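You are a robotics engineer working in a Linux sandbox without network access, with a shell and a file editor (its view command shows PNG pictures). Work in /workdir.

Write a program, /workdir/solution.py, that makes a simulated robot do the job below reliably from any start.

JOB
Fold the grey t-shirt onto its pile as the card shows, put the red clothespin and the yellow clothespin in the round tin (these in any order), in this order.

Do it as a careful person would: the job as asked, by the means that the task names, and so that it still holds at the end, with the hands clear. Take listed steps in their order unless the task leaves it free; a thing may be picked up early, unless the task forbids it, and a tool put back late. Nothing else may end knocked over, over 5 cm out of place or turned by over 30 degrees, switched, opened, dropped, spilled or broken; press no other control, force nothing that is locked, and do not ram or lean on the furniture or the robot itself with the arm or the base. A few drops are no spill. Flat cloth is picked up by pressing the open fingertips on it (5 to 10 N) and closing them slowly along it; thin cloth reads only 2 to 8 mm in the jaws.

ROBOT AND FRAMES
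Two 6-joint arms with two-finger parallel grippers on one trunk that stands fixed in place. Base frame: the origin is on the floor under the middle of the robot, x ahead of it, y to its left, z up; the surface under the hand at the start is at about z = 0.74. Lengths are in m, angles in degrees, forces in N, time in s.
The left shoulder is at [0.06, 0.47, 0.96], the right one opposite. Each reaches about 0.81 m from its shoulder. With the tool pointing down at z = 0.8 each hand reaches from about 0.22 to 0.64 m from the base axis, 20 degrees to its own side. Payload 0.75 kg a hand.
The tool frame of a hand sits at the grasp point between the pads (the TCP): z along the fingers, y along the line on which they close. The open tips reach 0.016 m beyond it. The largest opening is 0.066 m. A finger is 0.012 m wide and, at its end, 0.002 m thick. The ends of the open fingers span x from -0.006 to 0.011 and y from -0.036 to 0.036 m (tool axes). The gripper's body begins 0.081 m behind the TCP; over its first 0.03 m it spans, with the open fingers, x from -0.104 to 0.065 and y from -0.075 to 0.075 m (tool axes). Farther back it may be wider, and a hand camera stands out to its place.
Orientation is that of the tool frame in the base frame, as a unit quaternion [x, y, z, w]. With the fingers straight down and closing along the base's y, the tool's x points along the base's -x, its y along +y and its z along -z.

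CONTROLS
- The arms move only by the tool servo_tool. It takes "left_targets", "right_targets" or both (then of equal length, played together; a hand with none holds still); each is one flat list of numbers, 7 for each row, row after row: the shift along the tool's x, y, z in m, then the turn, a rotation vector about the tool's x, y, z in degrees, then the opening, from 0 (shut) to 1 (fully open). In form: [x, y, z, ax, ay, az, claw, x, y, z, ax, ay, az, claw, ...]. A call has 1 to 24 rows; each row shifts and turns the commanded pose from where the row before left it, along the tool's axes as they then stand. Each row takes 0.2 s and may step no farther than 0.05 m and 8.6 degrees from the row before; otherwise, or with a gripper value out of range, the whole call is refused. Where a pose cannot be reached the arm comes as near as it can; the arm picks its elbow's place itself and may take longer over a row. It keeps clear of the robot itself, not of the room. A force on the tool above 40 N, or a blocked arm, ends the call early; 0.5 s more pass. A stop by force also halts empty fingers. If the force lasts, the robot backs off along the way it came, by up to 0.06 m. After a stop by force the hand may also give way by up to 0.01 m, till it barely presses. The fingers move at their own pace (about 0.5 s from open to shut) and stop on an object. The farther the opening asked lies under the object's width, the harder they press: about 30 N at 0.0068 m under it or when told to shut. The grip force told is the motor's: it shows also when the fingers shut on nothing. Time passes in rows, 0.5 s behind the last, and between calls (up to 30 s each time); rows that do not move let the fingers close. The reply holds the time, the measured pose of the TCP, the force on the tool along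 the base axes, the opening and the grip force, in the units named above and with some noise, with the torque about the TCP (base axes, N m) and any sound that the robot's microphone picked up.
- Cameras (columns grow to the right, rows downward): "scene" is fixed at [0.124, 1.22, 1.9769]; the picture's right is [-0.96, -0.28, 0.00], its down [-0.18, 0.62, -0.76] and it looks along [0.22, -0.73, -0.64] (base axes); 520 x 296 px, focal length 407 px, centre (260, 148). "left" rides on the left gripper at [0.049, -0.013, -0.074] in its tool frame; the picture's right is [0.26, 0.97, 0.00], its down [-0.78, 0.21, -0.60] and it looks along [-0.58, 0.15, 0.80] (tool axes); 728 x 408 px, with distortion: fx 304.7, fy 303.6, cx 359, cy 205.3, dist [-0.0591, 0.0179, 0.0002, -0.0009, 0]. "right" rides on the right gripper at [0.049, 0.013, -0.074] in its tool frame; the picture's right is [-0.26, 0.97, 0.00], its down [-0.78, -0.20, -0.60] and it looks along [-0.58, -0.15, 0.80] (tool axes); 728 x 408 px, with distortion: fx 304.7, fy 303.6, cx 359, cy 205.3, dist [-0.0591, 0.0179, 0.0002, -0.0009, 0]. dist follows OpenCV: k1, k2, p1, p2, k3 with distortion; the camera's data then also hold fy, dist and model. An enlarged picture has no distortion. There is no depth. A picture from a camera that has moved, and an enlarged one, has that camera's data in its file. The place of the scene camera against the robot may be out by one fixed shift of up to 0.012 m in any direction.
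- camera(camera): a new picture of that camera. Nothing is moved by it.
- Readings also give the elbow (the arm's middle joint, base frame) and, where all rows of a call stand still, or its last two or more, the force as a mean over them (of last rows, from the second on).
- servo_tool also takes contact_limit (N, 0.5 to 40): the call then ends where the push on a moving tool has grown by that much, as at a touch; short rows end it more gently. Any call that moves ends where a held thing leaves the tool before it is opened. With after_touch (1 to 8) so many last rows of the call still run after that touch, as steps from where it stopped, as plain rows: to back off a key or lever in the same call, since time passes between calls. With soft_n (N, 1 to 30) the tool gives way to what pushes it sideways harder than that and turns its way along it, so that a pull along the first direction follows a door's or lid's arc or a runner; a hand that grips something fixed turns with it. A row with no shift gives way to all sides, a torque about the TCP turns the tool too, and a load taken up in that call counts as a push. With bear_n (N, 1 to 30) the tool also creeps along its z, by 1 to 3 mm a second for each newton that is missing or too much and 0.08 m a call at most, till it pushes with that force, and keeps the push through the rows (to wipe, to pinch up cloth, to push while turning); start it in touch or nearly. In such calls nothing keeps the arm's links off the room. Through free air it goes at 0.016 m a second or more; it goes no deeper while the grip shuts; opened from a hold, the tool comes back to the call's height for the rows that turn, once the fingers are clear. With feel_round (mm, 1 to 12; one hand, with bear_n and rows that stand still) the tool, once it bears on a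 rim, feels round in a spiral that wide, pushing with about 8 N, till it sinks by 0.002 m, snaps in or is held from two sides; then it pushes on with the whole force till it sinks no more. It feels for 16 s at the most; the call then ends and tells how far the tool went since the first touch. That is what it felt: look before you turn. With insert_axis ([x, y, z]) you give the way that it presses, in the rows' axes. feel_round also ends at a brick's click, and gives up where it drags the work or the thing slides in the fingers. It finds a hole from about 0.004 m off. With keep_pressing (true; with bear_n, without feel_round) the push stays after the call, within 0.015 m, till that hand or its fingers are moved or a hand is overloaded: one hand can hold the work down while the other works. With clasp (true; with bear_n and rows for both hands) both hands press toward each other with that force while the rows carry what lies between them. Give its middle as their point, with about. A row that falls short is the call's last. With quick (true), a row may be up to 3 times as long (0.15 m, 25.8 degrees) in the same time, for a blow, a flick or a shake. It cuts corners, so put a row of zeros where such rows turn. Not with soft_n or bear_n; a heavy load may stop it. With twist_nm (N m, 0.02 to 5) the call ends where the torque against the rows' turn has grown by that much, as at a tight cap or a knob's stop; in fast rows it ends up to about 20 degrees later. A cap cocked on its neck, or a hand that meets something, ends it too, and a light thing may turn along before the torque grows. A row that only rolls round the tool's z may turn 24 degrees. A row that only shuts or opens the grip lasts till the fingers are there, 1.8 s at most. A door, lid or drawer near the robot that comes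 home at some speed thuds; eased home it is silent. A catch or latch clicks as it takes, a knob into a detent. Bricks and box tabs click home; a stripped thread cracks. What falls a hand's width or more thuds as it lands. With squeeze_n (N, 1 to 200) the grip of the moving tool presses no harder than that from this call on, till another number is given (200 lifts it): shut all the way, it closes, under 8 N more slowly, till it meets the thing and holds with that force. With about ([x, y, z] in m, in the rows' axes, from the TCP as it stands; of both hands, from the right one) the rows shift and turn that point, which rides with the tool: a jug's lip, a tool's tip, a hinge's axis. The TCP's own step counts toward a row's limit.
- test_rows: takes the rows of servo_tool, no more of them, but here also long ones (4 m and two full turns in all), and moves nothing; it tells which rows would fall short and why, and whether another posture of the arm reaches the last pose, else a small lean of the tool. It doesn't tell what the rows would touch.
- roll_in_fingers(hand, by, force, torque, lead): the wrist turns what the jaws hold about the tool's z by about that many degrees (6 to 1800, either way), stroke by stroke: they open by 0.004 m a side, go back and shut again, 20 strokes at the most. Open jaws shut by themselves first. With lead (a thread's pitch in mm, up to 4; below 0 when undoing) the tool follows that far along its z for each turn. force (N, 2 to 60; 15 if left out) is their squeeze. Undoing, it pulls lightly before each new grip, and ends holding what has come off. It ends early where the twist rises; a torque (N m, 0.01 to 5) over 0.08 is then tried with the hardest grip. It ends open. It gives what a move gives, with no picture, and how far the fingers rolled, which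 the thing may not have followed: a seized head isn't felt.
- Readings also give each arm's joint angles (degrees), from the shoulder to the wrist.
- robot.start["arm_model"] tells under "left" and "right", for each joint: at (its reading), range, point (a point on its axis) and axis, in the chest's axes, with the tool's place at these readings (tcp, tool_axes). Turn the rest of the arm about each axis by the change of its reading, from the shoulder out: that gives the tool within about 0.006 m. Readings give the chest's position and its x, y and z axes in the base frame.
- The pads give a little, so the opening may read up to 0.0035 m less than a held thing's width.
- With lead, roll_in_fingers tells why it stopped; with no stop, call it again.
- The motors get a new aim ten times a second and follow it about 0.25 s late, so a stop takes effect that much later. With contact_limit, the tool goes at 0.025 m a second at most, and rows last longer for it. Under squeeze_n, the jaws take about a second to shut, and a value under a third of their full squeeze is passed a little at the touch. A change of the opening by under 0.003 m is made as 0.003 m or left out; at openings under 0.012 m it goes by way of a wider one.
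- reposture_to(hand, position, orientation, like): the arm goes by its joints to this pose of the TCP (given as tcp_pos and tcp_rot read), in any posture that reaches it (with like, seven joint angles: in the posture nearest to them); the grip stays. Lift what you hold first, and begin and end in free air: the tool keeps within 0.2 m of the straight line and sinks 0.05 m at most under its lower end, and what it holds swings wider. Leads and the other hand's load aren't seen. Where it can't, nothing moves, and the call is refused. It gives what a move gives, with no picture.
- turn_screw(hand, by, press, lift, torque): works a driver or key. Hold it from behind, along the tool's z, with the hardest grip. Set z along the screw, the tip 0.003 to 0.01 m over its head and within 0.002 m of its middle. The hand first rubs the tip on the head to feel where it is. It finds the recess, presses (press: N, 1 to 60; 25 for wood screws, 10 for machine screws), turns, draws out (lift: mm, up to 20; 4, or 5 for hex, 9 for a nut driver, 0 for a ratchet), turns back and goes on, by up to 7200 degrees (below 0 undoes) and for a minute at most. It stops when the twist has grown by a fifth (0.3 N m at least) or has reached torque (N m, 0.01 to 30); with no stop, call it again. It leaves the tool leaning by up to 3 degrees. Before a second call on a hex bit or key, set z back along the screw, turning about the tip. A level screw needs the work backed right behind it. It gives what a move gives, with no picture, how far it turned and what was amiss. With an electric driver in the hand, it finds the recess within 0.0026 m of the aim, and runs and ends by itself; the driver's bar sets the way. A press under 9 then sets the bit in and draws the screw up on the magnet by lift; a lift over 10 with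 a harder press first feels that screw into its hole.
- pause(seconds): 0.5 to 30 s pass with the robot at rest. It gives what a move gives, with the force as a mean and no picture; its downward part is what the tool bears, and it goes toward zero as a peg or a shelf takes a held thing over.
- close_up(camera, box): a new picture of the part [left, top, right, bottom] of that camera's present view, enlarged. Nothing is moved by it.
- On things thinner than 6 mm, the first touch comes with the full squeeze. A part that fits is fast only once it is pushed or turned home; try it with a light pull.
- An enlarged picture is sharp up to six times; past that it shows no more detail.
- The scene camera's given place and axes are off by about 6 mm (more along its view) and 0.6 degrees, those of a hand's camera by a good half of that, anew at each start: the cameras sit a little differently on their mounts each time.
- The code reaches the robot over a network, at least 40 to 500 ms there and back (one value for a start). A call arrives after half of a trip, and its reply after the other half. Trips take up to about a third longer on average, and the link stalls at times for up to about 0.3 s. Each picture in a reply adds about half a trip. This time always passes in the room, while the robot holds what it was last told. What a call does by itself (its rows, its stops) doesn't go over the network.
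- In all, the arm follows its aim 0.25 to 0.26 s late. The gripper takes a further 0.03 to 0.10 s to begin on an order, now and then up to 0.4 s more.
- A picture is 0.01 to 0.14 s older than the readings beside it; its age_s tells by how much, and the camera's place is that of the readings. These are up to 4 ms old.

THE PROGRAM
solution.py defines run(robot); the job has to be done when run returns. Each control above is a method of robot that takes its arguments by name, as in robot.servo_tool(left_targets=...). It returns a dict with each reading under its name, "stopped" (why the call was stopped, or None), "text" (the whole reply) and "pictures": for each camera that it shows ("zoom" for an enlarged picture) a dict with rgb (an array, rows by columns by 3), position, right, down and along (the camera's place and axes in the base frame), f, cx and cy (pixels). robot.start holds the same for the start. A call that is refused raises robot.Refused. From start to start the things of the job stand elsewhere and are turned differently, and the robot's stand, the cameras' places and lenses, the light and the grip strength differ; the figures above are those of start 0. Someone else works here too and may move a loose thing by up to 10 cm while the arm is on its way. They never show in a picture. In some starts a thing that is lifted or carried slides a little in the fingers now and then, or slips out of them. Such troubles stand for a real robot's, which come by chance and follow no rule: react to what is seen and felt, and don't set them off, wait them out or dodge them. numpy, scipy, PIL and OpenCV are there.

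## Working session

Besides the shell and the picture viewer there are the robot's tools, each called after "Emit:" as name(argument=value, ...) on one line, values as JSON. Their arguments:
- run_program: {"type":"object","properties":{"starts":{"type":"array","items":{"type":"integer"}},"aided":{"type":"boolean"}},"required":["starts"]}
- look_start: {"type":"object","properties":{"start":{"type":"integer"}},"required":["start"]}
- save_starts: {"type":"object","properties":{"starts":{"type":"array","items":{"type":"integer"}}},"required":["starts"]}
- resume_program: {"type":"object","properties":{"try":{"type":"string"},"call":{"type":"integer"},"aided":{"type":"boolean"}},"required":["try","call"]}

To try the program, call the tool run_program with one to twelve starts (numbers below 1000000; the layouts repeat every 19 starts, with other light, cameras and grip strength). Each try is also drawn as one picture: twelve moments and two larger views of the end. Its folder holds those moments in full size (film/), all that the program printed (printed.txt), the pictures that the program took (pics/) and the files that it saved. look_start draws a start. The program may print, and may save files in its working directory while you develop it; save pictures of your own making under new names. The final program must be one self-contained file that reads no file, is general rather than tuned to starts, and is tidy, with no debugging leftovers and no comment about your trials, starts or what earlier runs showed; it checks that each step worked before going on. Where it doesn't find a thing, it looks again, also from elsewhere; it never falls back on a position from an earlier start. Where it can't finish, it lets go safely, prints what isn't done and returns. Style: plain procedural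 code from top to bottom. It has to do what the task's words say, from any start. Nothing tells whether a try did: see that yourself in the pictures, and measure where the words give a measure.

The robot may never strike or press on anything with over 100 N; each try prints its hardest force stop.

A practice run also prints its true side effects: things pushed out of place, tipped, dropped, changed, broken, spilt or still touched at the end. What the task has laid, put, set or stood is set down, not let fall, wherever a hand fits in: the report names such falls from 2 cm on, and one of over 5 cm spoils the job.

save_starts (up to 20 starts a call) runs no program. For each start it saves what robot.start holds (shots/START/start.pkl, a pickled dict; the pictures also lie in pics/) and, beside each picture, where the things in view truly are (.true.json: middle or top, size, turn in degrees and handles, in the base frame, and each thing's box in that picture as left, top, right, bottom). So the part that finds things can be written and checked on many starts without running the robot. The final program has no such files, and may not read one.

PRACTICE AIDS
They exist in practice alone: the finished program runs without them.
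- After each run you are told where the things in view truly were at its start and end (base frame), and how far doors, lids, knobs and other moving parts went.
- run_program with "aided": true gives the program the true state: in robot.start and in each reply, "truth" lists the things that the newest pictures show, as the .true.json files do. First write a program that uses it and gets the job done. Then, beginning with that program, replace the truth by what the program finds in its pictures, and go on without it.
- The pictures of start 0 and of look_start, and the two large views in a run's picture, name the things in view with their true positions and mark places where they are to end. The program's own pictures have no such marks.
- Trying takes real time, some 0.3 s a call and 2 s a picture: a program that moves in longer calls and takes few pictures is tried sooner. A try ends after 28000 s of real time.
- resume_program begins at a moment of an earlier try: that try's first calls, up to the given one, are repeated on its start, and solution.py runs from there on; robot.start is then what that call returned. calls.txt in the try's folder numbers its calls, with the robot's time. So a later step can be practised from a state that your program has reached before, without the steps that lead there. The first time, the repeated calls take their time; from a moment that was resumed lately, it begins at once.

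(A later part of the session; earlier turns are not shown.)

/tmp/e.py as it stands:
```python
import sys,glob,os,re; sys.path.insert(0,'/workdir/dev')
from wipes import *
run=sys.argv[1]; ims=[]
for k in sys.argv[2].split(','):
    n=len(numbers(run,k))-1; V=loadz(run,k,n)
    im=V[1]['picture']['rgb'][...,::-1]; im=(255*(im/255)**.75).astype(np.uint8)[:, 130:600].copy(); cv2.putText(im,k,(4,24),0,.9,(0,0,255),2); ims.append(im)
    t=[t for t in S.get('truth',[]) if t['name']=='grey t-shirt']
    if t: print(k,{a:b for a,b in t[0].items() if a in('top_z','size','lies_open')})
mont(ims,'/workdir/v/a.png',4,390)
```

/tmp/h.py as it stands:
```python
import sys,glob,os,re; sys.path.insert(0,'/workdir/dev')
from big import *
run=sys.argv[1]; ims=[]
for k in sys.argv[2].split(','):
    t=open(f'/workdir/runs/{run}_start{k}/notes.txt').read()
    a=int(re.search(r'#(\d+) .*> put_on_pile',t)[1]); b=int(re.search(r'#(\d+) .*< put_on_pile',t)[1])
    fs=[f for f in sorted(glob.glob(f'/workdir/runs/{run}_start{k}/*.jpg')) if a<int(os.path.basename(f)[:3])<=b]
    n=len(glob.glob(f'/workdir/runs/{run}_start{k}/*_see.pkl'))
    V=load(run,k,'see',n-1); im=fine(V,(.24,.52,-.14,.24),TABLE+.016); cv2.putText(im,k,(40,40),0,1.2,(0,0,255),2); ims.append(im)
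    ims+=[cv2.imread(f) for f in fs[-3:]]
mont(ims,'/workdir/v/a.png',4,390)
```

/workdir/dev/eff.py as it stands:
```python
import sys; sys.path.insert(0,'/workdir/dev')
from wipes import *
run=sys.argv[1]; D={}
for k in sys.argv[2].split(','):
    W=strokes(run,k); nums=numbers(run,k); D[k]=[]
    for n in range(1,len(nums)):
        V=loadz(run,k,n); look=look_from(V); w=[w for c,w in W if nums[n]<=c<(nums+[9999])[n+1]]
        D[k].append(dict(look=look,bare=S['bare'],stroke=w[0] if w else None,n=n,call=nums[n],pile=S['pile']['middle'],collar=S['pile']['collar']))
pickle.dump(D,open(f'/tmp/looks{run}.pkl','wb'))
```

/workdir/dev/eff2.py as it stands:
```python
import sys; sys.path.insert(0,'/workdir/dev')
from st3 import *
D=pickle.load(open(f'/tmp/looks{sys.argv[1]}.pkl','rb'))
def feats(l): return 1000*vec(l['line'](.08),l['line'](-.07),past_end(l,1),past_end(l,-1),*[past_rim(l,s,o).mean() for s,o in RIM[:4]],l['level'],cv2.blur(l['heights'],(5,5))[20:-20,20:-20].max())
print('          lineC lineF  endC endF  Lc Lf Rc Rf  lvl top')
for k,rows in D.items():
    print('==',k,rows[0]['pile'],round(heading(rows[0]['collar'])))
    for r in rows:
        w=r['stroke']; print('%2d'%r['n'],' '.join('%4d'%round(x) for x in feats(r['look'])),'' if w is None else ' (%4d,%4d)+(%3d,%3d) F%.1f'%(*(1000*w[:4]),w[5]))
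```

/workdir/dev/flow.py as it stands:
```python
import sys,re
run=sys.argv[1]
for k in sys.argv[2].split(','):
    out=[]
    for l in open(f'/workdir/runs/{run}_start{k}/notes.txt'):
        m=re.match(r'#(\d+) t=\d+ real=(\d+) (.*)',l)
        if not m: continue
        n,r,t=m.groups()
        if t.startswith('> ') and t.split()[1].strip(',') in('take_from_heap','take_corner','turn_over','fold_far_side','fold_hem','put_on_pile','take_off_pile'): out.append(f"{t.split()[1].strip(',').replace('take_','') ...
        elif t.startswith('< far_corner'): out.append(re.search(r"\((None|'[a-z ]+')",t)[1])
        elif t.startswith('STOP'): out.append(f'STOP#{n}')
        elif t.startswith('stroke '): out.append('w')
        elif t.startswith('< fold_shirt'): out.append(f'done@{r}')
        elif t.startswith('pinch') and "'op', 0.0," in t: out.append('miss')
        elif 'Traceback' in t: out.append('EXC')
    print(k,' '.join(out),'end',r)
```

Emit:
run_program(starts=[19,20,21,24,25,27,28,32,33,34,35,37], aided=true)

```text
start 19: the program ran to its end; ended at 741 s after 319 calls; force stops 0; side effects: wt tee is still touched; picture: runs/019_start19/film.png
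truly, at the start (base frame, m): grey t-shirt middle [0.518, -0.031, 0.766], its own corners (two of the hem, then the upper outer ends) [[0.459, -0.032, 0.746], [0.501, 0.001, 0.742], [0.515, -0.066, 0.741], [0.571, 0.105, 0.747]], the middle of its top edge [0.57, -0.011, 0.742], 20% lying open; red clothespin middle [0.389, 0.09, 0.745], turned 71.0 degrees; tin top [0.56, 0.301, 0.744], turned -118.0 degrees; yellow clothespin middle [0.484, 0.136, 0.745], turned -85.0 degrees; round tin middle [0.56, 0.301, 0.765], turned -118.0 degrees
truly, at the end (base frame, m): grey t-shirt middle [0.379, -0.105, 1.167], its own corners (two of the hem, then the upper outer ends) [[0.38, -0.084, 0.953], [0.402, -0.161, 0.909], [0.325, -0.056, 1.095], [0.418, -0.054, 1.211]], the middle of its top edge [0.36, -0.079, 1.365], 8% lying open; red clothespin middle [0.302, 0.481, 0.745], turned 71.0 degrees; tin top [0.612, 0.471, 0.744], turned -114.0 degrees; yellow clothespin middle [0.411, 0.47, 0.745], turned -88.0 degrees
EXC

start 20: the program ran to its end; ended at 738 s after 312 calls; force stops 1, the hardest at 40 N; side effects: none; picture: runs/019_start20/film.png
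truly, at the start (base frame, m): grey t-shirt middle [0.507, -0.268, 0.766], its own corners (two of the hem, then the upper outer ends) [[0.451, -0.288, 0.746], [0.48, -0.243, 0.742], [0.515, -0.303, 0.741], [0.515, -0.123, 0.747]], the middle of its top edge [0.55, -0.233, 0.742], 21% lying open; red clothespin middle [0.358, 0.089, 0.745], turned -84.0 degrees; tin top [0.548, 0.172, 0.744], turned -76.0 degrees; yellow clothespin middle [0.259, 0.157, 0.745], turned 145.0 degrees; round tin middle [0.548, 0.172, 0.765], turned -76.0 degrees
truly, at the end (base frame, m): grey t-shirt middle [0.418, 0.012, 0.759], its own corners (two of the hem, then the upper outer ends) [[0.559, 0.0, 0.749], [0.625, -0.008, 0.753], [0.332, 0.046, 0.779], [0.34, -0.044, 0.76]], the middle of its top edge [0.422, 0.02, 0.785], 26% lying open; red clothespin middle [0.562, -0.463, 0.745], turned -96.0 degrees; tin top [0.331, -0.411, 0.744], turned -82.0 degrees; yellow clothespin middle [0.688, 0.35, 0.745], turned 12.0 degrees
EXC

start 21: the program ran to its end; ended at 625 s after 298 calls; force stops 0; side effects: none; picture: runs/019_start21/film.png
truly, at the start (base frame, m): grey t-shirt middle [0.495, -0.274, 0.766], its own corners (two of the hem, then the upper outer ends) [[0.436, -0.276, 0.746], [0.477, -0.242, 0.742], [0.492, -0.309, 0.741], [0.547, -0.138, 0.747]], the middle of its top edge [0.547, -0.253, 0.742], 21% lying open; red clothespin middle [0.245, 0.158, 0.745], turned -81.0 degrees; tin top [0.387, 0.241, 0.744], turned -25.0 degrees; yellow clothespin middle [0.369, -0.013, 0.745], turned 39.0 degrees; round tin middle [0.387, 0.241, 0.765], turned -25.0 degrees
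truly, at the end (base frame, m): grey t-shirt middle [0.463, -0.67, 0.794], its own corners (two of the hem, then the upper outer ends) [[0.517, -0.533, 0.77], [0.598, -0.729, 0.793], [0.508, -0.631, 0.806], [0.488, -0.694, 0.788]], the middle of its top edge [0.546, -0.635, 0.783], 29% lying open; red clothespin middle [0.393, 0.239, 0.749], turned 142.0 degrees; tin top [0.39, 0.239, 0.744], turned -17.0 degrees; yellow clothespin middle [0.39, 0.238, 0.76], turned 39.0 degrees; round tin middle [0.39, 0.239, 0.765], turned -17.0 degrees; folded grey t-shirt middle [0.466, -0.678, 0.771], turned -66.0 degrees; folded grey t-shirt middle [0.463, -0.674, 0.75], turned -69.0 degrees

start 24: the program ran to its end; ended at 773 s after 368 calls; force stops 0; side effects: none; picture: runs/019_start24/film.png
truly, at the start (base frame, m): grey t-shirt middle [0.393, -0.339, 0.766], its own corners (two of the hem, then the upper outer ends) [[0.349, -0.379, 0.746], [0.358, -0.326, 0.742], [0.414, -0.367, 0.741], [0.342, -0.202, 0.747]], the middle of its top edge [0.418, -0.289, 0.742], 20% lying open; red clothespin middle [0.3, 0.171, 0.745], turned -67.0 degrees; tin top [0.541, 0.054, 0.744], turned -85.0 degrees; yellow clothespin middle [0.284, 0.062, 0.745], turned 93.0 degrees; round tin middle [0.541, 0.054, 0.765], turned -85.0 degrees
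truly, at the end (base frame, m): grey t-shirt middle [0.398, 0.052, 0.745], its own corners (two of the hem, then the upper outer ends) [[0.504, -0.221, 0.744], [0.329, -0.184, 0.747], [0.418, 0.191, 0.751], [0.637, 0.132, 0.745]], the middle of its top edge [0.396, 0.273, 0.742], 75% lying open; tin top [0.567, -0.41, 0.744], turned -89.0 degrees; yellow clothespin middle [0.683, -0.326, 0.745], turned 32.0 degrees; round tin middle [0.567, -0.41, 0.765], turned -89.0 degrees
EXC

start 25: the program ran to its end; ended at 534 s after 266 calls; force stops 0; side effects: none; picture: runs/019_start25/film.png
truly, at the start (base frame, m): grey t-shirt middle [0.471, -0.201, 0.766], its own corners (two of the hem, then the upper outer ends) [[0.419, -0.229, 0.746], [0.44, -0.18, 0.742], [0.485, -0.233, 0.741], [0.455, -0.056, 0.747]], the middle of its top edge [0.507, -0.159, 0.742], 20% lying open; red clothespin middle [0.265, 0.315, 0.745], turned -11.0 degrees; tin top [0.456, 0.117, 0.744], turned -61.0 degrees; yellow clothespin middle [0.334, 0.075, 0.745], turned 91.0 degrees; round tin middle [0.456, 0.117, 0.765], turned -61.0 degrees
truly, at the end (base frame, m): grey t-shirt middle [0.395, -0.461, 0.795], its own corners (two of the hem, then the upper outer ends) [[0.479, -0.43, 0.786], [0.497, -0.532, 0.791], [0.443, -0.428, 0.807], [0.397, -0.493, 0.801]], the middle of its top edge [0.517, -0.424, 0.783], 27% lying open; red clothespin middle [0.462, 0.117, 0.749], turned -11.0 degrees; tin top [0.46, 0.114, 0.744], turned -55.0 degrees; yellow clothespin middle [0.465, 0.116, 0.76], turned 91.0 degrees; round tin middle [0.46, 0.114, 0.765], turned -55.0 degrees; folded grey t-shirt middle [0.418, -0.459, 0.771], turned -86.0 degrees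; folded grey t-shirt middle [0.418, -0.453, 0.75], turned -89.0 degrees

start 27: the program ran to its end; ended at 644 s after 270 calls; force stops 3, the hardest at 48 N; side effects: wt tee is still touched; picture: runs/019_start27/film.png
truly, at the start (base frame, m): grey t-shirt middle [0.418, -0.226, 0.766], its own corners (two of the hem, then the upper outer ends) [[0.362, -0.248, 0.746], [0.389, -0.202, 0.742], [0.427, -0.26, 0.741], [0.418, -0.08, 0.747]], the middle of its top edge [0.458, -0.189, 0.742], 20% lying open; red clothespin middle [0.341, 0.11, 0.745], turned 111.0 degrees; tin top [0.547, 0.176, 0.744], turned 56.0 degrees; yellow clothespin middle [0.283, 0.031, 0.745], turned 107.0 degrees; round tin middle [0.547, 0.176, 0.765], turned 56.0 degrees
truly, at the end (base frame, m): grey t-shirt middle [0.382, 0.083, 0.749], its own corners (two of the hem, then the upper outer ends) [[0.303, -0.174, 0.741], [0.529, -0.045, 0.742], [0.329, 0.156, 0.769], [0.565, 0.07, 0.741]], the middle of its top edge [0.368, 0.267, 0.742], 51% lying open; red clothespin middle [0.279, -0.362, 0.745], turned 97.0 degrees; tin top [0.712, 0.336, 0.744], turned 57.0 degrees; folded grey t-shirt middle [0.395, -0.558, 0.771], turned -88.0 degrees; folded grey t-shirt middle [0.392, -0.554, 0.75], turned -90.0 degrees; round tin middle [0.712, 0.336, 0.765], turned 57.0 degrees
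EXC

start 28: the program ran to its end; ended at 508 s after 275 calls; force stops 0; side effects: none; picture: runs/019_start28/film.png
truly, at the start (base frame, m): grey t-shirt middle [0.545, -0.155, 0.766], its own corners (two of the hem, then the upper outer ends) [[0.502, -0.196, 0.746], [0.51, -0.143, 0.742], [0.567, -0.182, 0.741], [0.491, -0.019, 0.747]], the middle of its top edge [0.569, -0.105, 0.742], 21% lying open; red clothespin middle [0.351, -0.019, 0.745], turned -1.0 degrees; tin top [0.588, 0.106, 0.744], turned -57.0 degrees; yellow clothespin middle [0.318, 0.235, 0.745], turned 120.0 degrees
truly, at the end (base frame, m): grey t-shirt middle [0.478, -0.531, 0.796], its own corners (two of the hem, then the upper outer ends) [[0.575, -0.525, 0.786], [0.564, -0.59, 0.784], [0.542, -0.505, 0.803], [0.486, -0.588, 0.79]], the middle of its top edge [0.605, -0.555, 0.783], 27% lying open; red clothespin middle [0.592, 0.109, 0.749], turned 132.0 degrees; tin top [0.587, 0.107, 0.744], turned -61.0 degrees; yellow clothespin middle [0.59, 0.111, 0.76], turned 136.0 degrees; round tin middle [0.587, 0.107, 0.765], turned -61.0 degrees; folded grey t-shirt middle [0.493, -0.536, 0.771], turned -107.0 degrees; folded grey t-shirt middle [0.492, -0.533, 0.75], turned -109.0 degrees

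start 32: the program ran to its end; ended at 529 s after 280 calls; force stops 0; side effects: none; picture: runs/019_start32/film.png
truly, at the start (base frame, m): grey t-shirt middle [0.505, -0.242, 0.766], its own corners (two of the hem, then the upper outer ends) [[0.449, -0.262, 0.746], [0.478, -0.217, 0.742], [0.513, -0.276, 0.741], [0.513, -0.097, 0.747]], the middle of its top edge [0.548, -0.207, 0.742], 21% lying open; red clothespin middle [0.347, 0.102, 0.745], turned 156.0 degrees; tin top [0.634, 0.203, 0.744], turned -77.0 degrees; yellow clothespin middle [0.504, 0.162, 0.745], turned -66.0 degrees
truly, at the end (base frame, m): grey t-shirt middle [0.478, -0.561, 0.794], its own corners (two of the hem, then the upper outer ends) [[0.596, -0.507, 0.789], [0.546, -0.641, 0.786], [0.551, -0.533, 0.8], [0.51, -0.605, 0.787]], the middle of its top edge [0.606, -0.561, 0.774], 29% lying open; red clothespin middle [0.642, 0.211, 0.749], turned 145.0 degrees; tin top [0.639, 0.208, 0.744], turned -70.0 degrees; yellow clothespin middle [0.643, 0.21, 0.76], turned -51.0 degrees; round tin middle [0.639, 0.208, 0.765], turned -70.0 degrees; folded grey t-shirt middle [0.48, -0.56, 0.771], turned -100.0 degrees; folded grey t-shirt middle [0.478, -0.562, 0.75], turned -103.0 degrees; mug middle [0.88, 0.34, 0.787], turned -90.0 degrees

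start 33: the program ran to its end; ended at 510 s after 266 calls; force stops 0; side effects: none; picture: runs/019_start33/film.png
truly, at the start (base frame, m): grey t-shirt middle [0.493, -0.238, 0.766], its own corners (two of the hem, then the upper outer ends) [[0.441, -0.265, 0.746], [0.463, -0.217, 0.742], [0.506, -0.27, 0.741], [0.479, -0.092, 0.747]], the middle of its top edge [0.53, -0.196, 0.742], 20% lying open; red clothespin middle [0.515, -0.043, 0.745], turned -165.0 degrees; tin top [0.666, 0.17, 0.744], turned -109.0 degrees; yellow clothespin middle [0.482, 0.117, 0.745], turned 2.0 degrees; folded grey t-shirt middle [0.464, -0.576, 0.771], turned -84.0 degrees; round tin middle [0.666, 0.17, 0.765], turned -109.0 degrees; folded grey t-shirt middle [0.465, -0.569, 0.75], turned -87.0 degrees
truly, at the end (base frame, m): grey t-shirt middle [0.455, -0.578, 0.794], its own corners (two of the hem, then the upper outer ends) [[0.559, -0.501, 0.791], [0.569, -0.639, 0.786], [0.489, -0.523, 0.804], [0.467, -0.605, 0.789]], the middle of its top edge [0.581, -0.557, 0.782], 28% lying open; red clothespin middle [0.66, 0.17, 0.749], turned -31.0 degrees; tin top [0.658, 0.17, 0.744], turned -128.0 degrees; yellow clothespin middle [0.655, 0.174, 0.76], turned -15.0 degrees; round tin middle [0.658, 0.17, 0.765], turned -128.0 degrees; folded grey t-shirt middle [0.464, -0.576, 0.771], turned -84.0 degrees; folded grey t-shirt middle [0.465, -0.569, 0.75], turned -87.0 degrees; mug middle [0.93, 0.29, 0.787], turned -90.0 degrees

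start 34: the program ran to its end; ended at 443 s after 219 calls; force stops 0; side effects: none; picture: runs/019_start34/film.png
truly, at the start (base frame, m): grey t-shirt middle [0.488, -0.144, 0.766], its own corners (two of the hem, then the upper outer ends) [[0.446, -0.187, 0.746], [0.452, -0.134, 0.742], [0.51, -0.171, 0.741], [0.428, -0.011, 0.747]], the middle of its top edge [0.509, -0.093, 0.742], 20% lying open; red clothespin middle [0.473, 0.084, 0.745], turned -177.0 degrees; tin top [0.494, 0.266, 0.744], turned -67.0 degrees; yellow clothespin middle [0.316, 0.286, 0.745], turned -157.0 degrees; round tin middle [0.494, 0.266, 0.765], turned -67.0 degrees
truly, at the end (base frame, m): grey t-shirt middle [0.42, -0.002, 0.758], its own corners (two of the hem, then the upper outer ends) [[0.598, 0.053, 0.753], [0.624, -0.067, 0.752], [0.37, 0.041, 0.768], [0.365, -0.057, 0.756]], the middle of its top edge [0.422, 0.017, 0.781], 26% lying open; red clothespin middle [0.496, 0.446, 0.745], turned -178.0 degrees; tin top [0.66, 0.425, 0.744], turned -61.0 degrees; yellow clothespin middle [0.383, 0.446, 0.745], turned -157.0 degrees
EXC

start 35: the program ran to its end; ended at 807 s after 365 calls; force stops 0; side effects: wt tee is still touched; picture: runs/019_start35/film.png
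truly, at the start (base frame, m): grey t-shirt middle [0.488, -0.127, 0.766], its own corners (two of the hem, then the upper outer ends) [[0.431, -0.145, 0.746], [0.462, -0.101, 0.742], [0.495, -0.162, 0.741], [0.5, 0.018, 0.747]], the middle of its top edge [0.531, -0.093, 0.742], 20% lying open; red clothespin middle [0.353, 0.315, 0.745], turned 38.0 degrees; tin top [0.597, 0.161, 0.744], turned -80.0 degrees; yellow clothespin middle [0.423, 0.179, 0.745], turned -116.0 degrees; round tin middle [0.597, 0.161, 0.765], turned -80.0 degrees
truly, at the end (base frame, m): grey t-shirt middle [0.378, 0.009, 0.754], its own corners (two of the hem, then the upper outer ends) [[0.447, 0.051, 0.796], [0.354, 0.067, 0.77], [0.429, 0.049, 0.744], [0.338, 0.03, 0.755]], the middle of its top edge [0.405, 0.134, 0.742], 27% lying open; red clothespin middle [0.538, 0.401, 0.745], turned 39.0 degrees; tin top [0.676, 0.384, 0.744], turned -67.0 degrees; yellow clothespin middle [0.419, 0.402, 0.745], turned -118.0 degrees; round tin middle [0.676, 0.384, 0.765], turned -67.0 degrees
EXC

start 37: the program ran to its end; ended at 792 s after 332 calls; force stops 0; side effects: none; picture: runs/019_start37/film.png
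truly, at the start (base frame, m): grey t-shirt middle [0.493, -0.13, 0.766], its own corners (two of the hem, then the upper outer ends) [[0.446, -0.168, 0.746], [0.459, -0.115, 0.742], [0.511, -0.16, 0.741], [0.451, 0.01, 0.747]], the middle of its top edge [0.521, -0.083, 0.742], 20% lying open; red clothespin middle [0.358, 0.235, 0.745], turned 57.0 degrees; tin top [0.569, 0.186, 0.744], turned -69.0 degrees; yellow clothespin middle [0.416, 0.139, 0.745], turned -12.0 degrees; round tin middle [0.569, 0.186, 0.765], turned -69.0 degrees
truly, at the end (base frame, m): grey t-shirt middle [0.416, -0.573, 0.794], its own corners (two of the hem, then the upper outer ends) [[0.513, -0.531, 0.783], [0.464, -0.702, 0.792], [0.503, -0.547, 0.795], [0.473, -0.62, 0.784]], the middle of its top edge [0.519, -0.577, 0.783], 29% lying open; red clothespin middle [0.468, 0.444, 0.745], turned 51.0 degrees; tin top [0.651, 0.436, 0.744], turned -70.0 degrees; yellow clothespin middle [0.362, 0.448, 0.745], turned -14.0 degrees
EXC
```

```bash
cd /workdir; python dev/flow.py 019 19,20,21,24,25,27,28,32,33,34,35,37 | sed -E 's/STOP#[0-9]+ //g'; grep -H "STOP" runs/019_start*/notes.txt | grep -v "left the tool" | cut -c1-220; grep -H worst runs/019_start*/notes.txt | cut -c1-80
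```

```text
19 from_heap@160 'hem' turn_over@1433 far_side@1717 hem@1877 put_on_pile@2094 w w w w w w w w w off_pile@2756 from_heap@2999 'hem' corner@3646 'own sleeve' 'other sleeve' corner@4702 EXC end 4806
20 from_heap@240 'other sleeve' from_heap@1500 'other sleeve' turn_over@2503 turn_over@2847 far_side@3046 hem@3128 put_on_pile@3310 w w w w w w w off_pile@3983 EXC end 4232
21 from_heap@239 'hem' turn_over@1604 far_side@1862 hem@2030 put_on_pile@2361 w w w w w w done@3013 end 3181
24 from_heap@202 'hem' corner@1664 'other sleeve' turn_over@2427 far_side@2617 hem@2783 put_on_pile@2933 w w w w w w w w w w w w w off_pile@3685 from_heap@3886 'hem' turn_over@4662 EXC end 4807
25 from_heap@167 'hem' turn_over@1359 far_side@1634 hem@1851 put_on_pile@2040 w w w w w w w done@2844 end 2946
27 from_heap@187 'hem' corner@1396 'other sleeve' turn_over@2307 corner@2507 'other sleeve' corner@3195 'other sleeve' corner@3772 'hem' corner@4436 EXC end 4803
28 from_heap@158 'hem' turn_over@1221 far_side@1517 hem@1671 put_on_pile@1944 w w w w w w w done@2636 end 2790
32 from_heap@195 'hem' turn_over@1308 far_side@1657 hem@1818 put_on_pile@2056 w w w w w w done@2780 end 2926
33 from_heap@176 'hem' turn_over@1230 far_side@1540 hem@1693 put_on_pile@2016 w w w w w w done@2591 end 2751
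34 from_heap@160 'hem' turn_over@1138 far_side@1534 hem@1720 put_on_pile@1944 w w w w w w off_pile@2563 EXC end 2906
35 from_heap@172 'hem' turn_over@1155 far_side@1568 hem@1710 put_on_pile@1977 w w w w w w w w w w w w off_pile@2938 from_heap@3153 None 'other sleeve' turn_over@4245 turn_over@4382 far_side@4513 hem@4665 EXC end 4802
37 from_heap@202 'hem' corner@1502 'other sleeve' corner@2334 'other sleeve' turn_over@3338 far_side@3526 hem@3672 put_on_pile@3951 w w w w w w w w w w w w EXC end 4800
runs/019_start20/notes.txt:#118 t=270 real=1022 STOP servo_tool stopped in row 9 (right hand): the force on the tool passed its limit at 40 N (the readings are from after the stop); the commanded pose is now the measured
runs/019_start27/notes.txt:#39 t=58 real=108 STOP servo_tool stopped in row 6 (right hand): the force on the tool passed its limit at 42 N (the readings are from after the stop); the commanded pose is now the measured on
runs/019_start27/notes.txt:#129 t=287 real=2063 STOP servo_tool stopped in row 6 (right hand): the force on the tool passed its limit at 40 N (the readings are from after the stop); the commanded pose is now the measured
runs/019_start27/notes.txt:#190 t=435 real=3209 STOP servo_tool stopped in row 5 (left hand): the force on the tool passed its limit at 48 N (the readings are from after the stop); the commanded pose is now the measured 
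runs/019_start19/notes.txt:#232 t=447 real=2756 worst 1.5
runs/019_start20/notes.txt:#301 t=706 real=3983 worst 0.9999999999999994
runs/019_start21/notes.txt:#231 t=497 real=3013 worst 1.0000000000000127
runs/019_start21/notes.txt:#231 t=497 real=3013 worst 1.0000000000000127
runs/019_start24/notes.txt:#321 t=626 real=3685 worst 2.428998203313567
runs/019_start25/notes.txt:#223 t=456 real=2844 worst 0.9999999999999994
runs/019_start25/notes.txt:#223 t=456 real=2844 worst 0.9999999999999994
runs/019_start28/notes.txt:#219 t=405 real=2636 worst 0.8999999999999994
runs/019_start28/notes.txt:#219 t=405 real=2636 worst 0.8999999999999994
runs/019_start32/notes.txt:#224 t=423 real=2780 worst 0.7099999999999993
runs/019_start32/notes.txt:#224 t=423 real=2780 worst 0.7099999999999993
runs/019_start33/notes.txt:#210 t=405 real=2591 worst 0.42105263157894685
runs/019_start33/notes.txt:#210 t=405 real=2591 worst 0.42105263157894685
runs/019_start34/notes.txt:#208 t=415 real=2563 worst 0.9999999999999994
runs/019_start35/notes.txt:#265 t=516 real=2938 worst 2.5488698417124853
```

```bash
cd /workdir; python /tmp/e.py 019 19,20,21,24,25,28,32,33,34,35,37; cp v/a.png v/b.png; python dev/eff.py 019 19,20,21,24,25,28,32,33,34,35,37; python dev/eff2.py 019; for k in 19 20 21 24 25 28 32 33 34 35 37; do echo -n "$k: "; grep -E " pile \{" runs/019_start$k/notes.txt | sed -E "s/.*'top_z': ([0-9.]+).*/\1/" | awk '{printf "%d ", ($1-0.781)*1000+0.5}'; echo; done
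```

```text
19 {'top_z': 0.817, 'lies_open': 0.29}
20 {'top_z': 0.822, 'lies_open': 0.28}
21 {'top_z': 0.818, 'lies_open': 0.29}
24 {'top_z': 0.814, 'lies_open': 0.29}
25 {'top_z': 0.817, 'lies_open': 0.27}
28 {'top_z': 0.817, 'lies_open': 0.27}
32 {'top_z': 0.823, 'lies_open': 0.29}
33 {'top_z': 0.817, 'lies_open': 0.28}
34 {'top_z': 0.817, 'lies_open': 0.28}
35 {'top_z': 0.825, 'lies_open': 0.28}
37 {'top_z': 0.824, 'lies_open': 0.29}
          lineC lineF  endC endF  Lc Lf Rc Rf  lvl top
== 19 [ 0.417 -0.486] -4
 1   -6    4   14   18  -11    1   -6   -5   30   51  (  38,  80)+( 26,  0) F1.0
 2   -7    5   13   18   -9    1   -6   -5   30   50  ( -51,  80)+(-16,  0) F1.0
 3  -14    4   13   20  -10    0   -1   -5   30   49  ( -40, -70)+(-22,  0) F1.0
 4  -19   -6   12   21  -10   -2   -1   -1   26   48  (  38, -70)+( 20,  0) F1.0
 5  -12    2   11   22   -9    0   -3   -4   28   47  (  38,  15)+( 18,  0) F1.0
 6   -4    4   11   22   -2    2   -4   -4   26   46  ( -45,  15)+( -9,  0) F1.0
 7  -13    2   11   23   -8   -1   -1   -4   26   42  (  32,  80)+( 17,  0) F1.0
 8  -11    2   11   23  -10    0   -1   -4   26   42  (  40,   2)+( 16,  0) F1.0
 9   -7    3   11   22   -2    1   -1   -4   26   46  (  43,   2)+( 13,  0) F1.0
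10   -5    3   11   22   -3    1   -1   -4   26   50 
== 20 [ 0.408 -0.67 ] 12
 1  -22  -21   -7   10  -17   -6   -9    8   36   56  (  22,  80)+( 42,  0) F1.0
 2   -2  -16   -1   14   -8   -1   -9    6   34   54  ( -46,  80)+(-16,  0) F1.0
 3  -15  -18    1   13   -6   -1   -8    5   34   46  (  26, -70)+( 36,  0) F1.0
 4   -4    2   -7   15   -2    9  -11   -1   32   48  ( -43, -70)+(-16,  0) F1.0
 5   -6   -4   -7   16    0    7  -10    0   30   50  (  40,  15)+( 16,  0) F1.0
 6    3   -2   -9   17   -3    8  -11    1   30   48  ( -44,  15)+(-10,  0) F1.0
 7   -2   -4   -7   17   -4    8  -11    2   28   43  (   0,  53)+(  0, 19) F2.5
 8   -2   -5    4   14   -4    7  -11    2   28   41 
== 21 [ 0.463 -0.681] 23
 1   -8   10   11  -13   -7    3   -8   -9   36   49  (  37,  80)+( 27,  0) F1.0
 2    8   13   16  -15   11    4   -8   -8   34   46  ( -37,  80)+(-23,  0) F1.0
 3   -7   14   15  -16   11    4   -2   -9   32   44  ( -30, -70)+(-32,  0) F1.0
 4   -9   -7   16   -8   11  -12    2    8   30   40  (  38, -70)+( 21,  0) F1.0
 5   -6    2   15   -9   11   -7    1    5   28   40  (  42,  15)+( 14,  0) F1.0
 6    0    3   13   -1   15   -1    2    4   28   38  ( -43,  15)+(-10,  0) F1.0
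 7   -5    2   14    1   15   -1    2    5   28   42 
== 24 [ 0.438 -0.627] -10
 1    0    0   18  -37  -10  -17   -4  -26   44   78  ( -25, -23)+(-74,-74) F0.0
 2  -30  -15   12  -20  -11  -19    5   -1   38   52  (  15,  80)+( 50,  0) F1.0
 3    2   -6   20  -23    1  -12   -9   -7   32   54  ( -43,  80)+(-17,  0) F1.0
 4   -1   -7   22  -24    5  -11   -3   -7   30   52  (  38, -70)+( 24,  0) F1.0
 5   -3    3   22  -15    4   -7   -3   -9   28   46  ( -42, -70)+(-16,  0) F1.0
 6   -2   -2   22  -14    6   -4   -3   -6   26   48  (  42,  15)+( 14,  0) F1.0
 7   -1   -1   21  -13    7   -4   -3   -6   26   47  ( -46,  15)+( -9,  0) F1.0
 8   -7   -1   20  -12    7   -3   -3   -6   26   46  (  45, -62)+(  0,-26) F2.5
 9   -8   -2   18   -4    8   -9   -3   -6   26   48  (  41,  12)+( 58,-58) F0.0
10   57   31   -6    9   44   36  -18  -17   24   40  (  11,  80)+(-50,  0) F1.0
11   31   22   -2    4   36   28  -11  -14   24   40  ( -14,  80)+(-43,  0) F1.0
12    2   14    4   10   24   20   -8  -13   24   44  (  42, -14)+( 57,-57) F0.0
13   55   45  -22   14   44   44  -16  -25   22   34  (   0, -70)+(-50,  0) F1.0
14   39   23  -21   20   41   38  -14  -14   22   32 
== 25 [ 0.416 -0.459] 4
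 1   -4   27    4  -19  -12    1   -3   -6   40   64  ( -18, -18)+(-81,-81) F0.0
 2   -1   -1    4    8  -12   -1   -3    5   34   56  (  43,  80)+( 21,  0) F1.0
 3    8    1    3    8  -10    0   -2    5   34   53  ( -36,  80)+(-24,  0) F1.0
 4   -4   -1    7    7  -12   -1    0    5   32   59  (  44, -70)+( 18,  0) F1.0
 5    5    8    4   12  -10    3    0    3   30   49  ( -36, -70)+(-22,  0) F1.0
 6   -6    1    4   11  -10    0    1    6   28   48  (  42,  15)+( 14,  0) F1.0
 7   10    5    3   10  -10    1    1    6   28   46  ( -37,  15)+(-17,  0) F1.0
 8   -4   -1    5   14  -10   -1    2    7   28   42 
== 28 [ 0.501 -0.531] -16
 1    1    4   15  -13  -10   -8   -9   -5   40   60  (  -2, -68)+(-46,-46) F0.0
 2   -8   -6    9   11  -10  -13   -5   -5   36   44  (  36,  80)+( 28,  0) F1.0
 3    8   -4   10   10  -10  -12   -7   -8   34   48  ( -37,  80)+(-23,  0) F1.0
 4   -6   -5   12    9   -7  -18   -4   -5   34   44  (  40, -70)+( 23,  0) F1.0
 5   -1    4   11    8   -7   -3   -5   -5   32   42  ( -40, -70)+(-18,  0) F1.0
 6   -6   -4   11   11  -11   -5   -4   -4   30   44  (  39,  15)+( 17,  0) F1.0
 7   11    2   10   12   -2   -2   -4   -4   30   40  ( -38,  15)+(-16,  0) F1.0
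 8   -3   -1    9   10   -9   -8   -4   -4   30   40 
== 32 [ 0.484 -0.559] -10
 1    1   13   20  -10   -8    1   -9  -16   36   48  ( -43,  80)+(-21,  0) F1.0
 2  -16   15   21    0  -10    1   -1  -15   34   46  (  29,  80)+( 32,  0) F1.0
 3    4   17   21    0    0    1   -3  -12   30   42  ( -27, -70)+(-35,  0) F1.0
 4   -2   -2   18    7   -5   -6   -1    3   30   38  (  43, -70)+( 16,  0) F1.0
 5   -8    6   18    6  -10   -5   -1    2   28   40  (  43,  15)+( 14,  0) F1.0
 6    1    6   17    5   -1   -3   -1    2   28   40  ( -42,  15)+(-12,  0) F1.0
 7   -7    5   17    5   -1   -5   -1    2   26   38 
== 33 [ 0.457 -0.575] 4
 1    3   15   10   -3   -7    4   -8   -8   32   46  ( -42,  80)+(-23,  0) F1.0
 2   -8   14   14   -2   -3    2   -6   -9   30   42  (  36,  80)+( 24,  0) F1.0
 3    1   16   14   -2   -2    5   -7   -7   28   42  ( -28, -70)+(-34,  0) F1.0
 4   -5   -4   12   -4   -6   -4   -4    6   28   38  (  41, -70)+( 18,  0) F1.0
 5   -4    0   11   -5   -5   -4   -3    6   28   36  (  42,  15)+( 14,  0) F1.0
 6    3    1   11   -4   -6   -8   -4    6   28   36  ( -42,  15)+(-11,  0) F1.0
 7   -4   -1   10   -4   -3   -4   -4    6   26   34 
== 34 [ 0.399 -0.565] -5
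 1    6   15   23    5  -11   -3   -6  -10   36   48  ( -38,  80)+(-26,  0) F1.0
 2   -8   16   20   10  -11   -3    0   -9   32   44  (  36,  80)+( 24,  0) F1.0
 3    8   15   18   10  -11   -2   -3  -10   30   42  ( -29, -70)+(-33,  0) F1.0
 4   -2   -1   17   10   -9  -16   -3   -4   30   46  (  44, -70)+( 15,  0) F1.0
 5   -2    6   17    9   -9   -6   -1   -5   28   47  ( -43,  15)+(-13,  0) F1.0
 6   -7    4   17   11   -9  -10   -2   -4   28   40  (  43,  15)+( 11,  0) F1.0
 7   -2    5   17   10   -8   -5   -2   -4   26   44 
== 35 [ 0.545 -0.47 ] 0
 1  -34    7    5  -22  -11  -17    1  -11   40   64  (  11,  80)+( 50,  0) F1.0
 2  -11   30   11  -17    4   -5   -6  -17   34   62  ( -55,  80)+(-16,  0) F1.0
 3  -13   31   12  -16    4   -4   -4  -12   34   62  ( -14, -70)+(-48,  0) F1.0
 4  -13    8   12    8    2  -10   -1    6   28   62  (  53, -70)+( 14,  0) F1.0
 5  -10   13   12    8    3  -13   -1    6   28   62  ( -45,  15)+(-12,  0) F1.0
 6  -10   12   12    8    2  -10   -1    6   28   62  (  44,  15)+( 10,  0) F1.0
 7   -7   13   12    9    3  -11   -1    5   28   62  ( -38, -22)+(-61,-61) F0.0
 8  -38  -33  -13   22  -10  -16   18   24   26   47  (   7,  80)+( 50,  0) F1.0
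 9  -23  -28  -15   21   -7  -15   18   24   26   42  (  16, -70)+( 39,  0) F1.0
10  -23  -10  -16   21   -8   -8    7   15   26   42  (  21,  80)+( 32,  0) F1.0
11  -19  -10  -15   20   -2   -8    7   15   24   42  (   0,  47)+(  0, 25) F2.5
12   -9  -10    0   19   -2   -8    6   15   26   46  ( -46, -62)+(-52,-52) F0.0
13  -41  -40  -20   33  -12  -17   27   27   24   42 
== 37 [ 0.419 -0.573] -17
 1   -7   20   28  -39   -4    1    9    1   40   56  (  38,  80)+( 26,  0) F1.0
 2    7   17   27  -38   -4    3   10   -2   36   58  ( -38,  80)+(-22,  0) F1.0
 3    3   16   32  -37   -3    3   13    5   34   56  ( -29, -70)+(-33,  0) F1.0
 4    3    2   35  -27   -8   -9   16   13   34   47  (  47, -70)+( 14,  0) F1.0
 5   -3   13   36  -21   -8   -7   17   13   32   47  ( -41,  15)+(-15,  0) F1.0
 6    0    4   34  -24   -8   -8   17   14   32   48  (  46,  15)+(  9,  0) F1.0
 7    4    9   36  -25   -9   -5   17   14   30   49  (   0, -34)+(  0,-35) F2.5
 8  -25    2   28   -9   -9   -2   18   17   30   44  (  20,  80)+( 34,  0) F1.0
 9  -14   14   20   -8   -1   -2   18   17   28   44  (   0, -50)+(  0,-22) F2.5
10  -20   12   17   -8   -2   -2   18   18   30   43  (  24,  80)+( 28,  0) F1.0
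11  -10   15   14   -9    5   -1   18   18   28   42  ( -30, -70)+(-20,  0) F1.0
12   -9   10   14    5    4   -6   18   18   26   42  (  41,  30)+( 15,  0) F1.0
19: 13 44 44 40 40 40 39 36 35 36 36 
20: 13 51 44 42 48 42 42 40 41 
21: 10 47 44 42 40 40 38 37 
24: 15 80 52 52 52 46 46 47 46 47 39 40 45 36 33 
25: 13 66 48 44 43 42 42 40 36 
28: 8 66 41 42 41 39 38 37 36 
32: 11 47 46 44 41 43 43 42 
33: 11 44 42 43 38 38 39 36 
34: 14 48 43 39 39 38 38 36 
35: 15 65 63 63 61 62 62 62 46 42 42 42 48 44 
37: 7 60 60 58 46 46 46 46 46 44 44 43 43 
```

View /workdir/v/b.png

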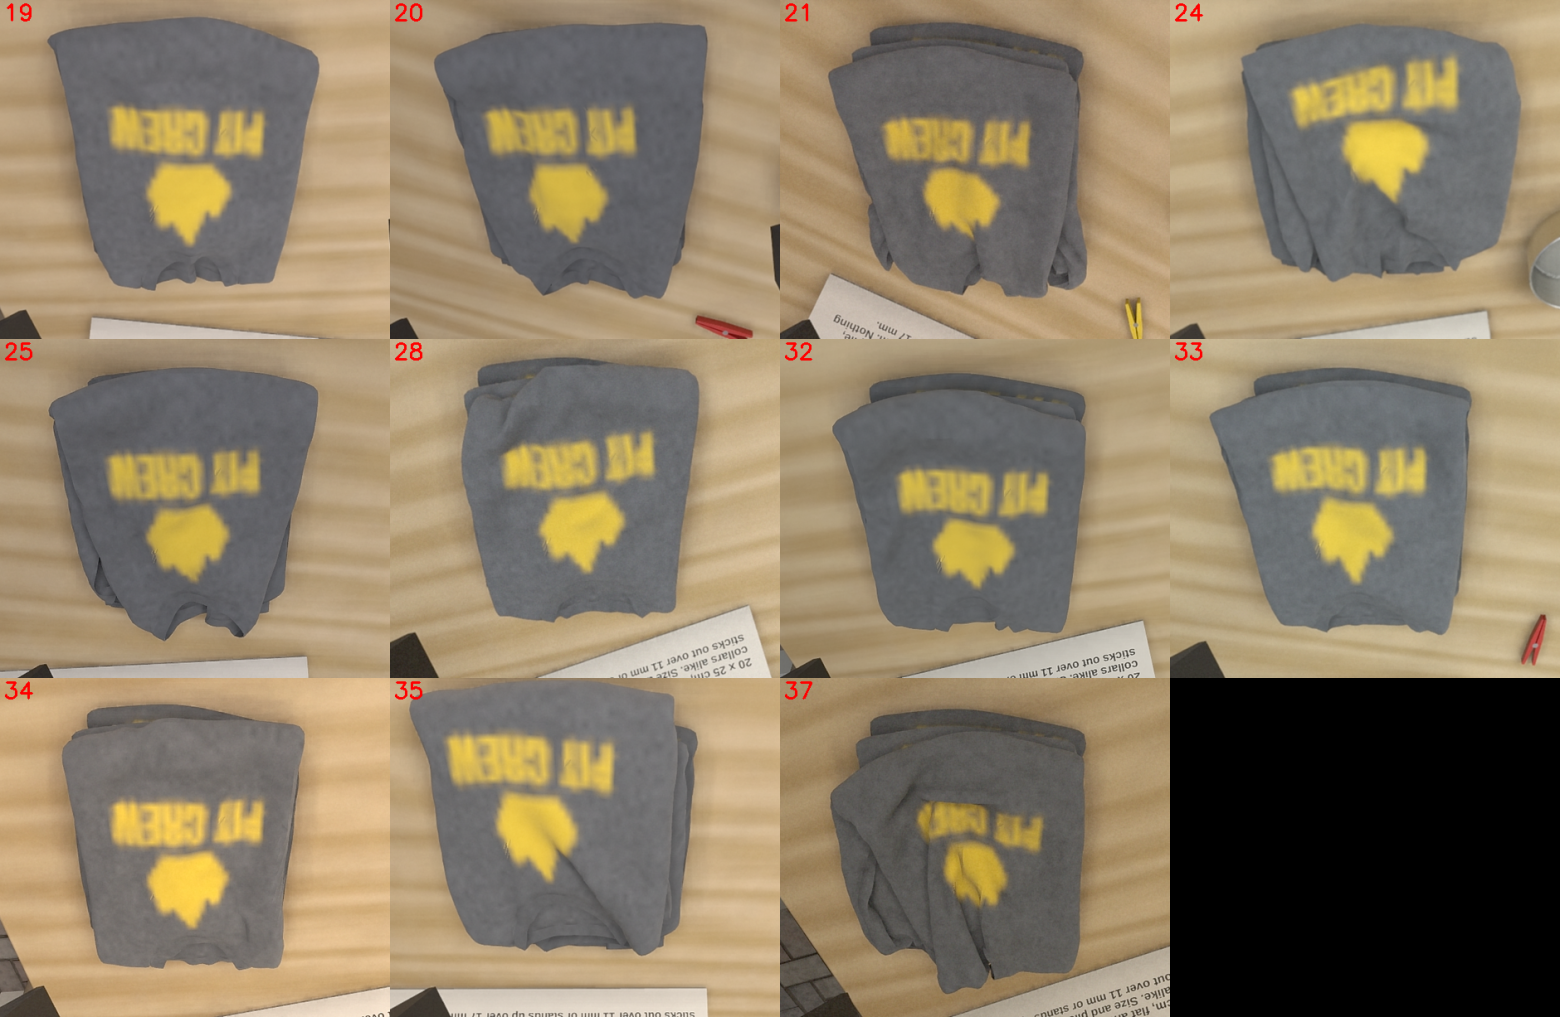

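```bash
cd /workdir; python dev/wipes.py 019 24,35 1,2,4,8,9,10 8 both; cp v/a.png v/b.png; python dev/wipes.py 019 35,37,19,21 1,7 8 both; cp v/a.png v/c.png; python /tmp/h.py 019 19,21,24,35,37,25; for k in 19 20 21 24 25 28 32 33 34 35 37; do echo "== $k"; awk '/> put_on_pile/{f=1} f{print} /< put_on_pile/{if(f) exit}' runs/019_start$k/notes.txt | grep -E "pinch|release" | cut -c1-200;  awk '/> put_on_pile/{exit} {print}' runs/019_start$k/notes.txt | grep "< box_of" | tail -2; done
```

```text
== 19
#137 t=307 real=2187 pinch (1.0, 6.0, 0.003) real 81 [('right', array([ 0.3741, -0.067 ]), 88, 'lean', 2, 'op', 0.006, 17.7, 'tips', array([ 0.3677, -0.0695,  0.7593]))]
#143 t=318 real=2354 release at [array([ 0.3508, -0.4774,  0.8539])] [0.0057]
#120 t=264 real=1877 < box_of L 0.480 W 0.212 F 0.93
#129 t=291 real=2094 < box_of L 0.252 W 0.215 F 0.92
== 20
#220 t=562 real=3437 pinch (1.0, 6.0, 0.003) real 114 [('right', array([ 0.373 , -0.0624]), 86, 'lean', 1, 'op', 0.0049, 32.4, 'tips', array([ 0.3694, -0.0664,  0.759 ]))]
#223 t=569 real=3491 pinch (1.0, 8.0, 0.003) real 54 [('right', array([ 0.373 , -0.0624]), 86, 'lean', 3, 'op', 0.0076, 33.3, 'tips', array([ 0.3725, -0.0622,  0.763 ]))]
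#230 t=583 real=3662 release at [array([ 0.347 , -0.6784,  0.8464])] [0.0068]
#202 t=506 real=3128 < box_of L 0.472 W 0.211 F 0.96
#212 t=536 real=3310 < box_of L 0.250 W 0.217 F 0.93
== 21
#162 t=390 real=2539 pinch (1.0, 6.0, 0.003) real 163 [('right', array([ 0.3697, -0.0687]), 88, 'lean', 2, 'op', 0.0064, 5.1, 'tips', array([ 0.3631, -0.0717,  0.7613]))]
#169 t=403 real=2747 release at [array([ 0.4018, -0.7001,  0.8456])] [0.0061]
#145 t=330 real=2030 < box_of L 0.477 W 0.210 F 0.93
#154 t=367 real=2361 < box_of L 0.248 W 0.212 F 0.93
== 24
#190 t=440 real=3061 pinch (1.0, 6.0, 0.003) real 118 [('right', array([ 0.3536, -0.0643]), 82, 'lean', 1, 'op', 0.0068, 3.8, 'tips', array([ 0.3477, -0.0687,  0.7609]))]
#197 t=451 real=3158 release at [array([ 0.381 , -0.6136,  0.8493])] [0.0068]
#173 t=394 real=2783 < box_of L 0.483 W 0.206 F 0.93
#182 t=420 real=2933 < box_of L 0.239 W 0.218 F 0.90
== 25
#145 t=333 real=2159 pinch (1.0, 6.0, 0.003) real 107 [('right', array([ 0.3697, -0.0613]), 88, 'lean', 2, 'op', 0.0053, 32.7, 'tips', array([ 0.3683, -0.0617,  0.763 ]))]
#147 t=338 real=2264 pinch (1.0, 8.0, 0.003) real 104 [('right', array([ 0.3697, -0.0613]), 88, 'lean', 1, 'op', 0.0077, 28.3, 'tips', array([ 0.3649, -0.0653,  0.7578]))]
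#153 t=349 real=2471 release at [array([ 0.3612, -0.461 ,  0.8524])] [0.0073]
#127 t=288 real=1851 < box_of L 0.477 W 0.210 F 0.94
#136 t=314 real=2040 < box_of L 0.249 W 0.213 F 0.93
== 28
#142 t=297 real=2141 pinch (1.0, 6.0, 0.003) real 187 [('right', array([ 0.371 , -0.0627]), 86, 'lean', 1, 'op', 0.0062, 11.7, 'tips', array([ 0.3668, -0.0676,  0.7607]))]
#149 t=309 real=2307 release at [array([ 0.4347, -0.5113,  0.8515])] [0.0049]
#125 t=246 real=1671 < box_of L 0.482 W 0.208 F 0.94
#134 t=278 real=1944 < box_of L 0.254 W 0.209 F 0.93
== 32
#155 t=327 real=2293 pinch (1.0, 6.0, 0.003) real 224 [('right', array([ 0.364 , -0.0579]), 87, 'lean', 3, 'op', 0.0068, 3.6, 'tips', array([ 0.3628, -0.0577,  0.7629]))]
#162 t=339 real=2457 release at [array([ 0.42  , -0.5441,  0.8495])] [0.0068]
#137 t=275 real=1818 < box_of L 0.481 W 0.212 F 0.91
#146 t=306 real=2056 < box_of L 0.254 W 0.211 F 0.93
== 33
#142 t=309 real=2106 pinch (1.0, 6.0, 0.003) real 77 [('right', array([ 0.3878, -0.0552]), 86, 'lean', 2, 'op', 0.0082, 17.7, 'tips', array([ 0.3824, -0.0576,  0.7588]))]
#148 t=319 real=2319 release at [array([ 0.4142, -0.5758,  0.8528])] [0.0078]
#125 t=257 real=1693 < box_of L 0.477 W 0.207 F 0.95
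#134 t=292 real=2016 < box_of L 0.240 W 0.213 F 0.92
== 34
#140 t=313 real=2133 pinch (1.0, 6.0, 0.003) real 178 [('right', array([ 0.3614, -0.0687]), 86, 'lean', 1, 'op', 0.0066, 5.4, 'tips', array([ 0.3555, -0.0721,  0.7592]))]
#146 t=325 real=2303 release at [array([ 0.3344, -0.5521,  0.8504])] [0.0066]
#123 t=263 real=1720 < box_of L 0.479 W 0.207 F 0.92
#132 t=291 real=1944 < box_of L 0.253 W 0.205 F 0.94
== 35
#143 t=318 real=2066 pinch (1.0, 6.0, 0.003) real 78 [('right', array([ 0.3767, -0.0642]), 89, 'lean', 2, 'op', 0.0067, 10.5, 'tips', array([ 0.3694, -0.069 ,  0.7592]))]
#149 t=330 real=2295 release at [array([ 0.4796, -0.469 ,  0.8491])] [0.0063]
#125 t=268 real=1710 < box_of L 0.480 W 0.212 F 0.92
#135 t=301 real=1977 < box_of L 0.246 W 0.216 F 0.92
== 37
#213 t=576 real=4121 pinch (1.0, 6.0, 0.003) real 156 [('right', array([ 0.3922, -0.0649]), 87, 'lean', 1, 'op', 0.0078, 9.4, 'tips', array([ 0.3905, -0.0667,  0.7605]))]
#220 t=590 real=4253 release at [array([ 0.3682, -0.5506,  0.8503])] [0.0072]
#196 t=516 real=3672 < box_of L 0.479 W 0.212 F 0.95
#205 t=550 real=3951 < box_of L 0.251 W 0.217 F 0.92
```

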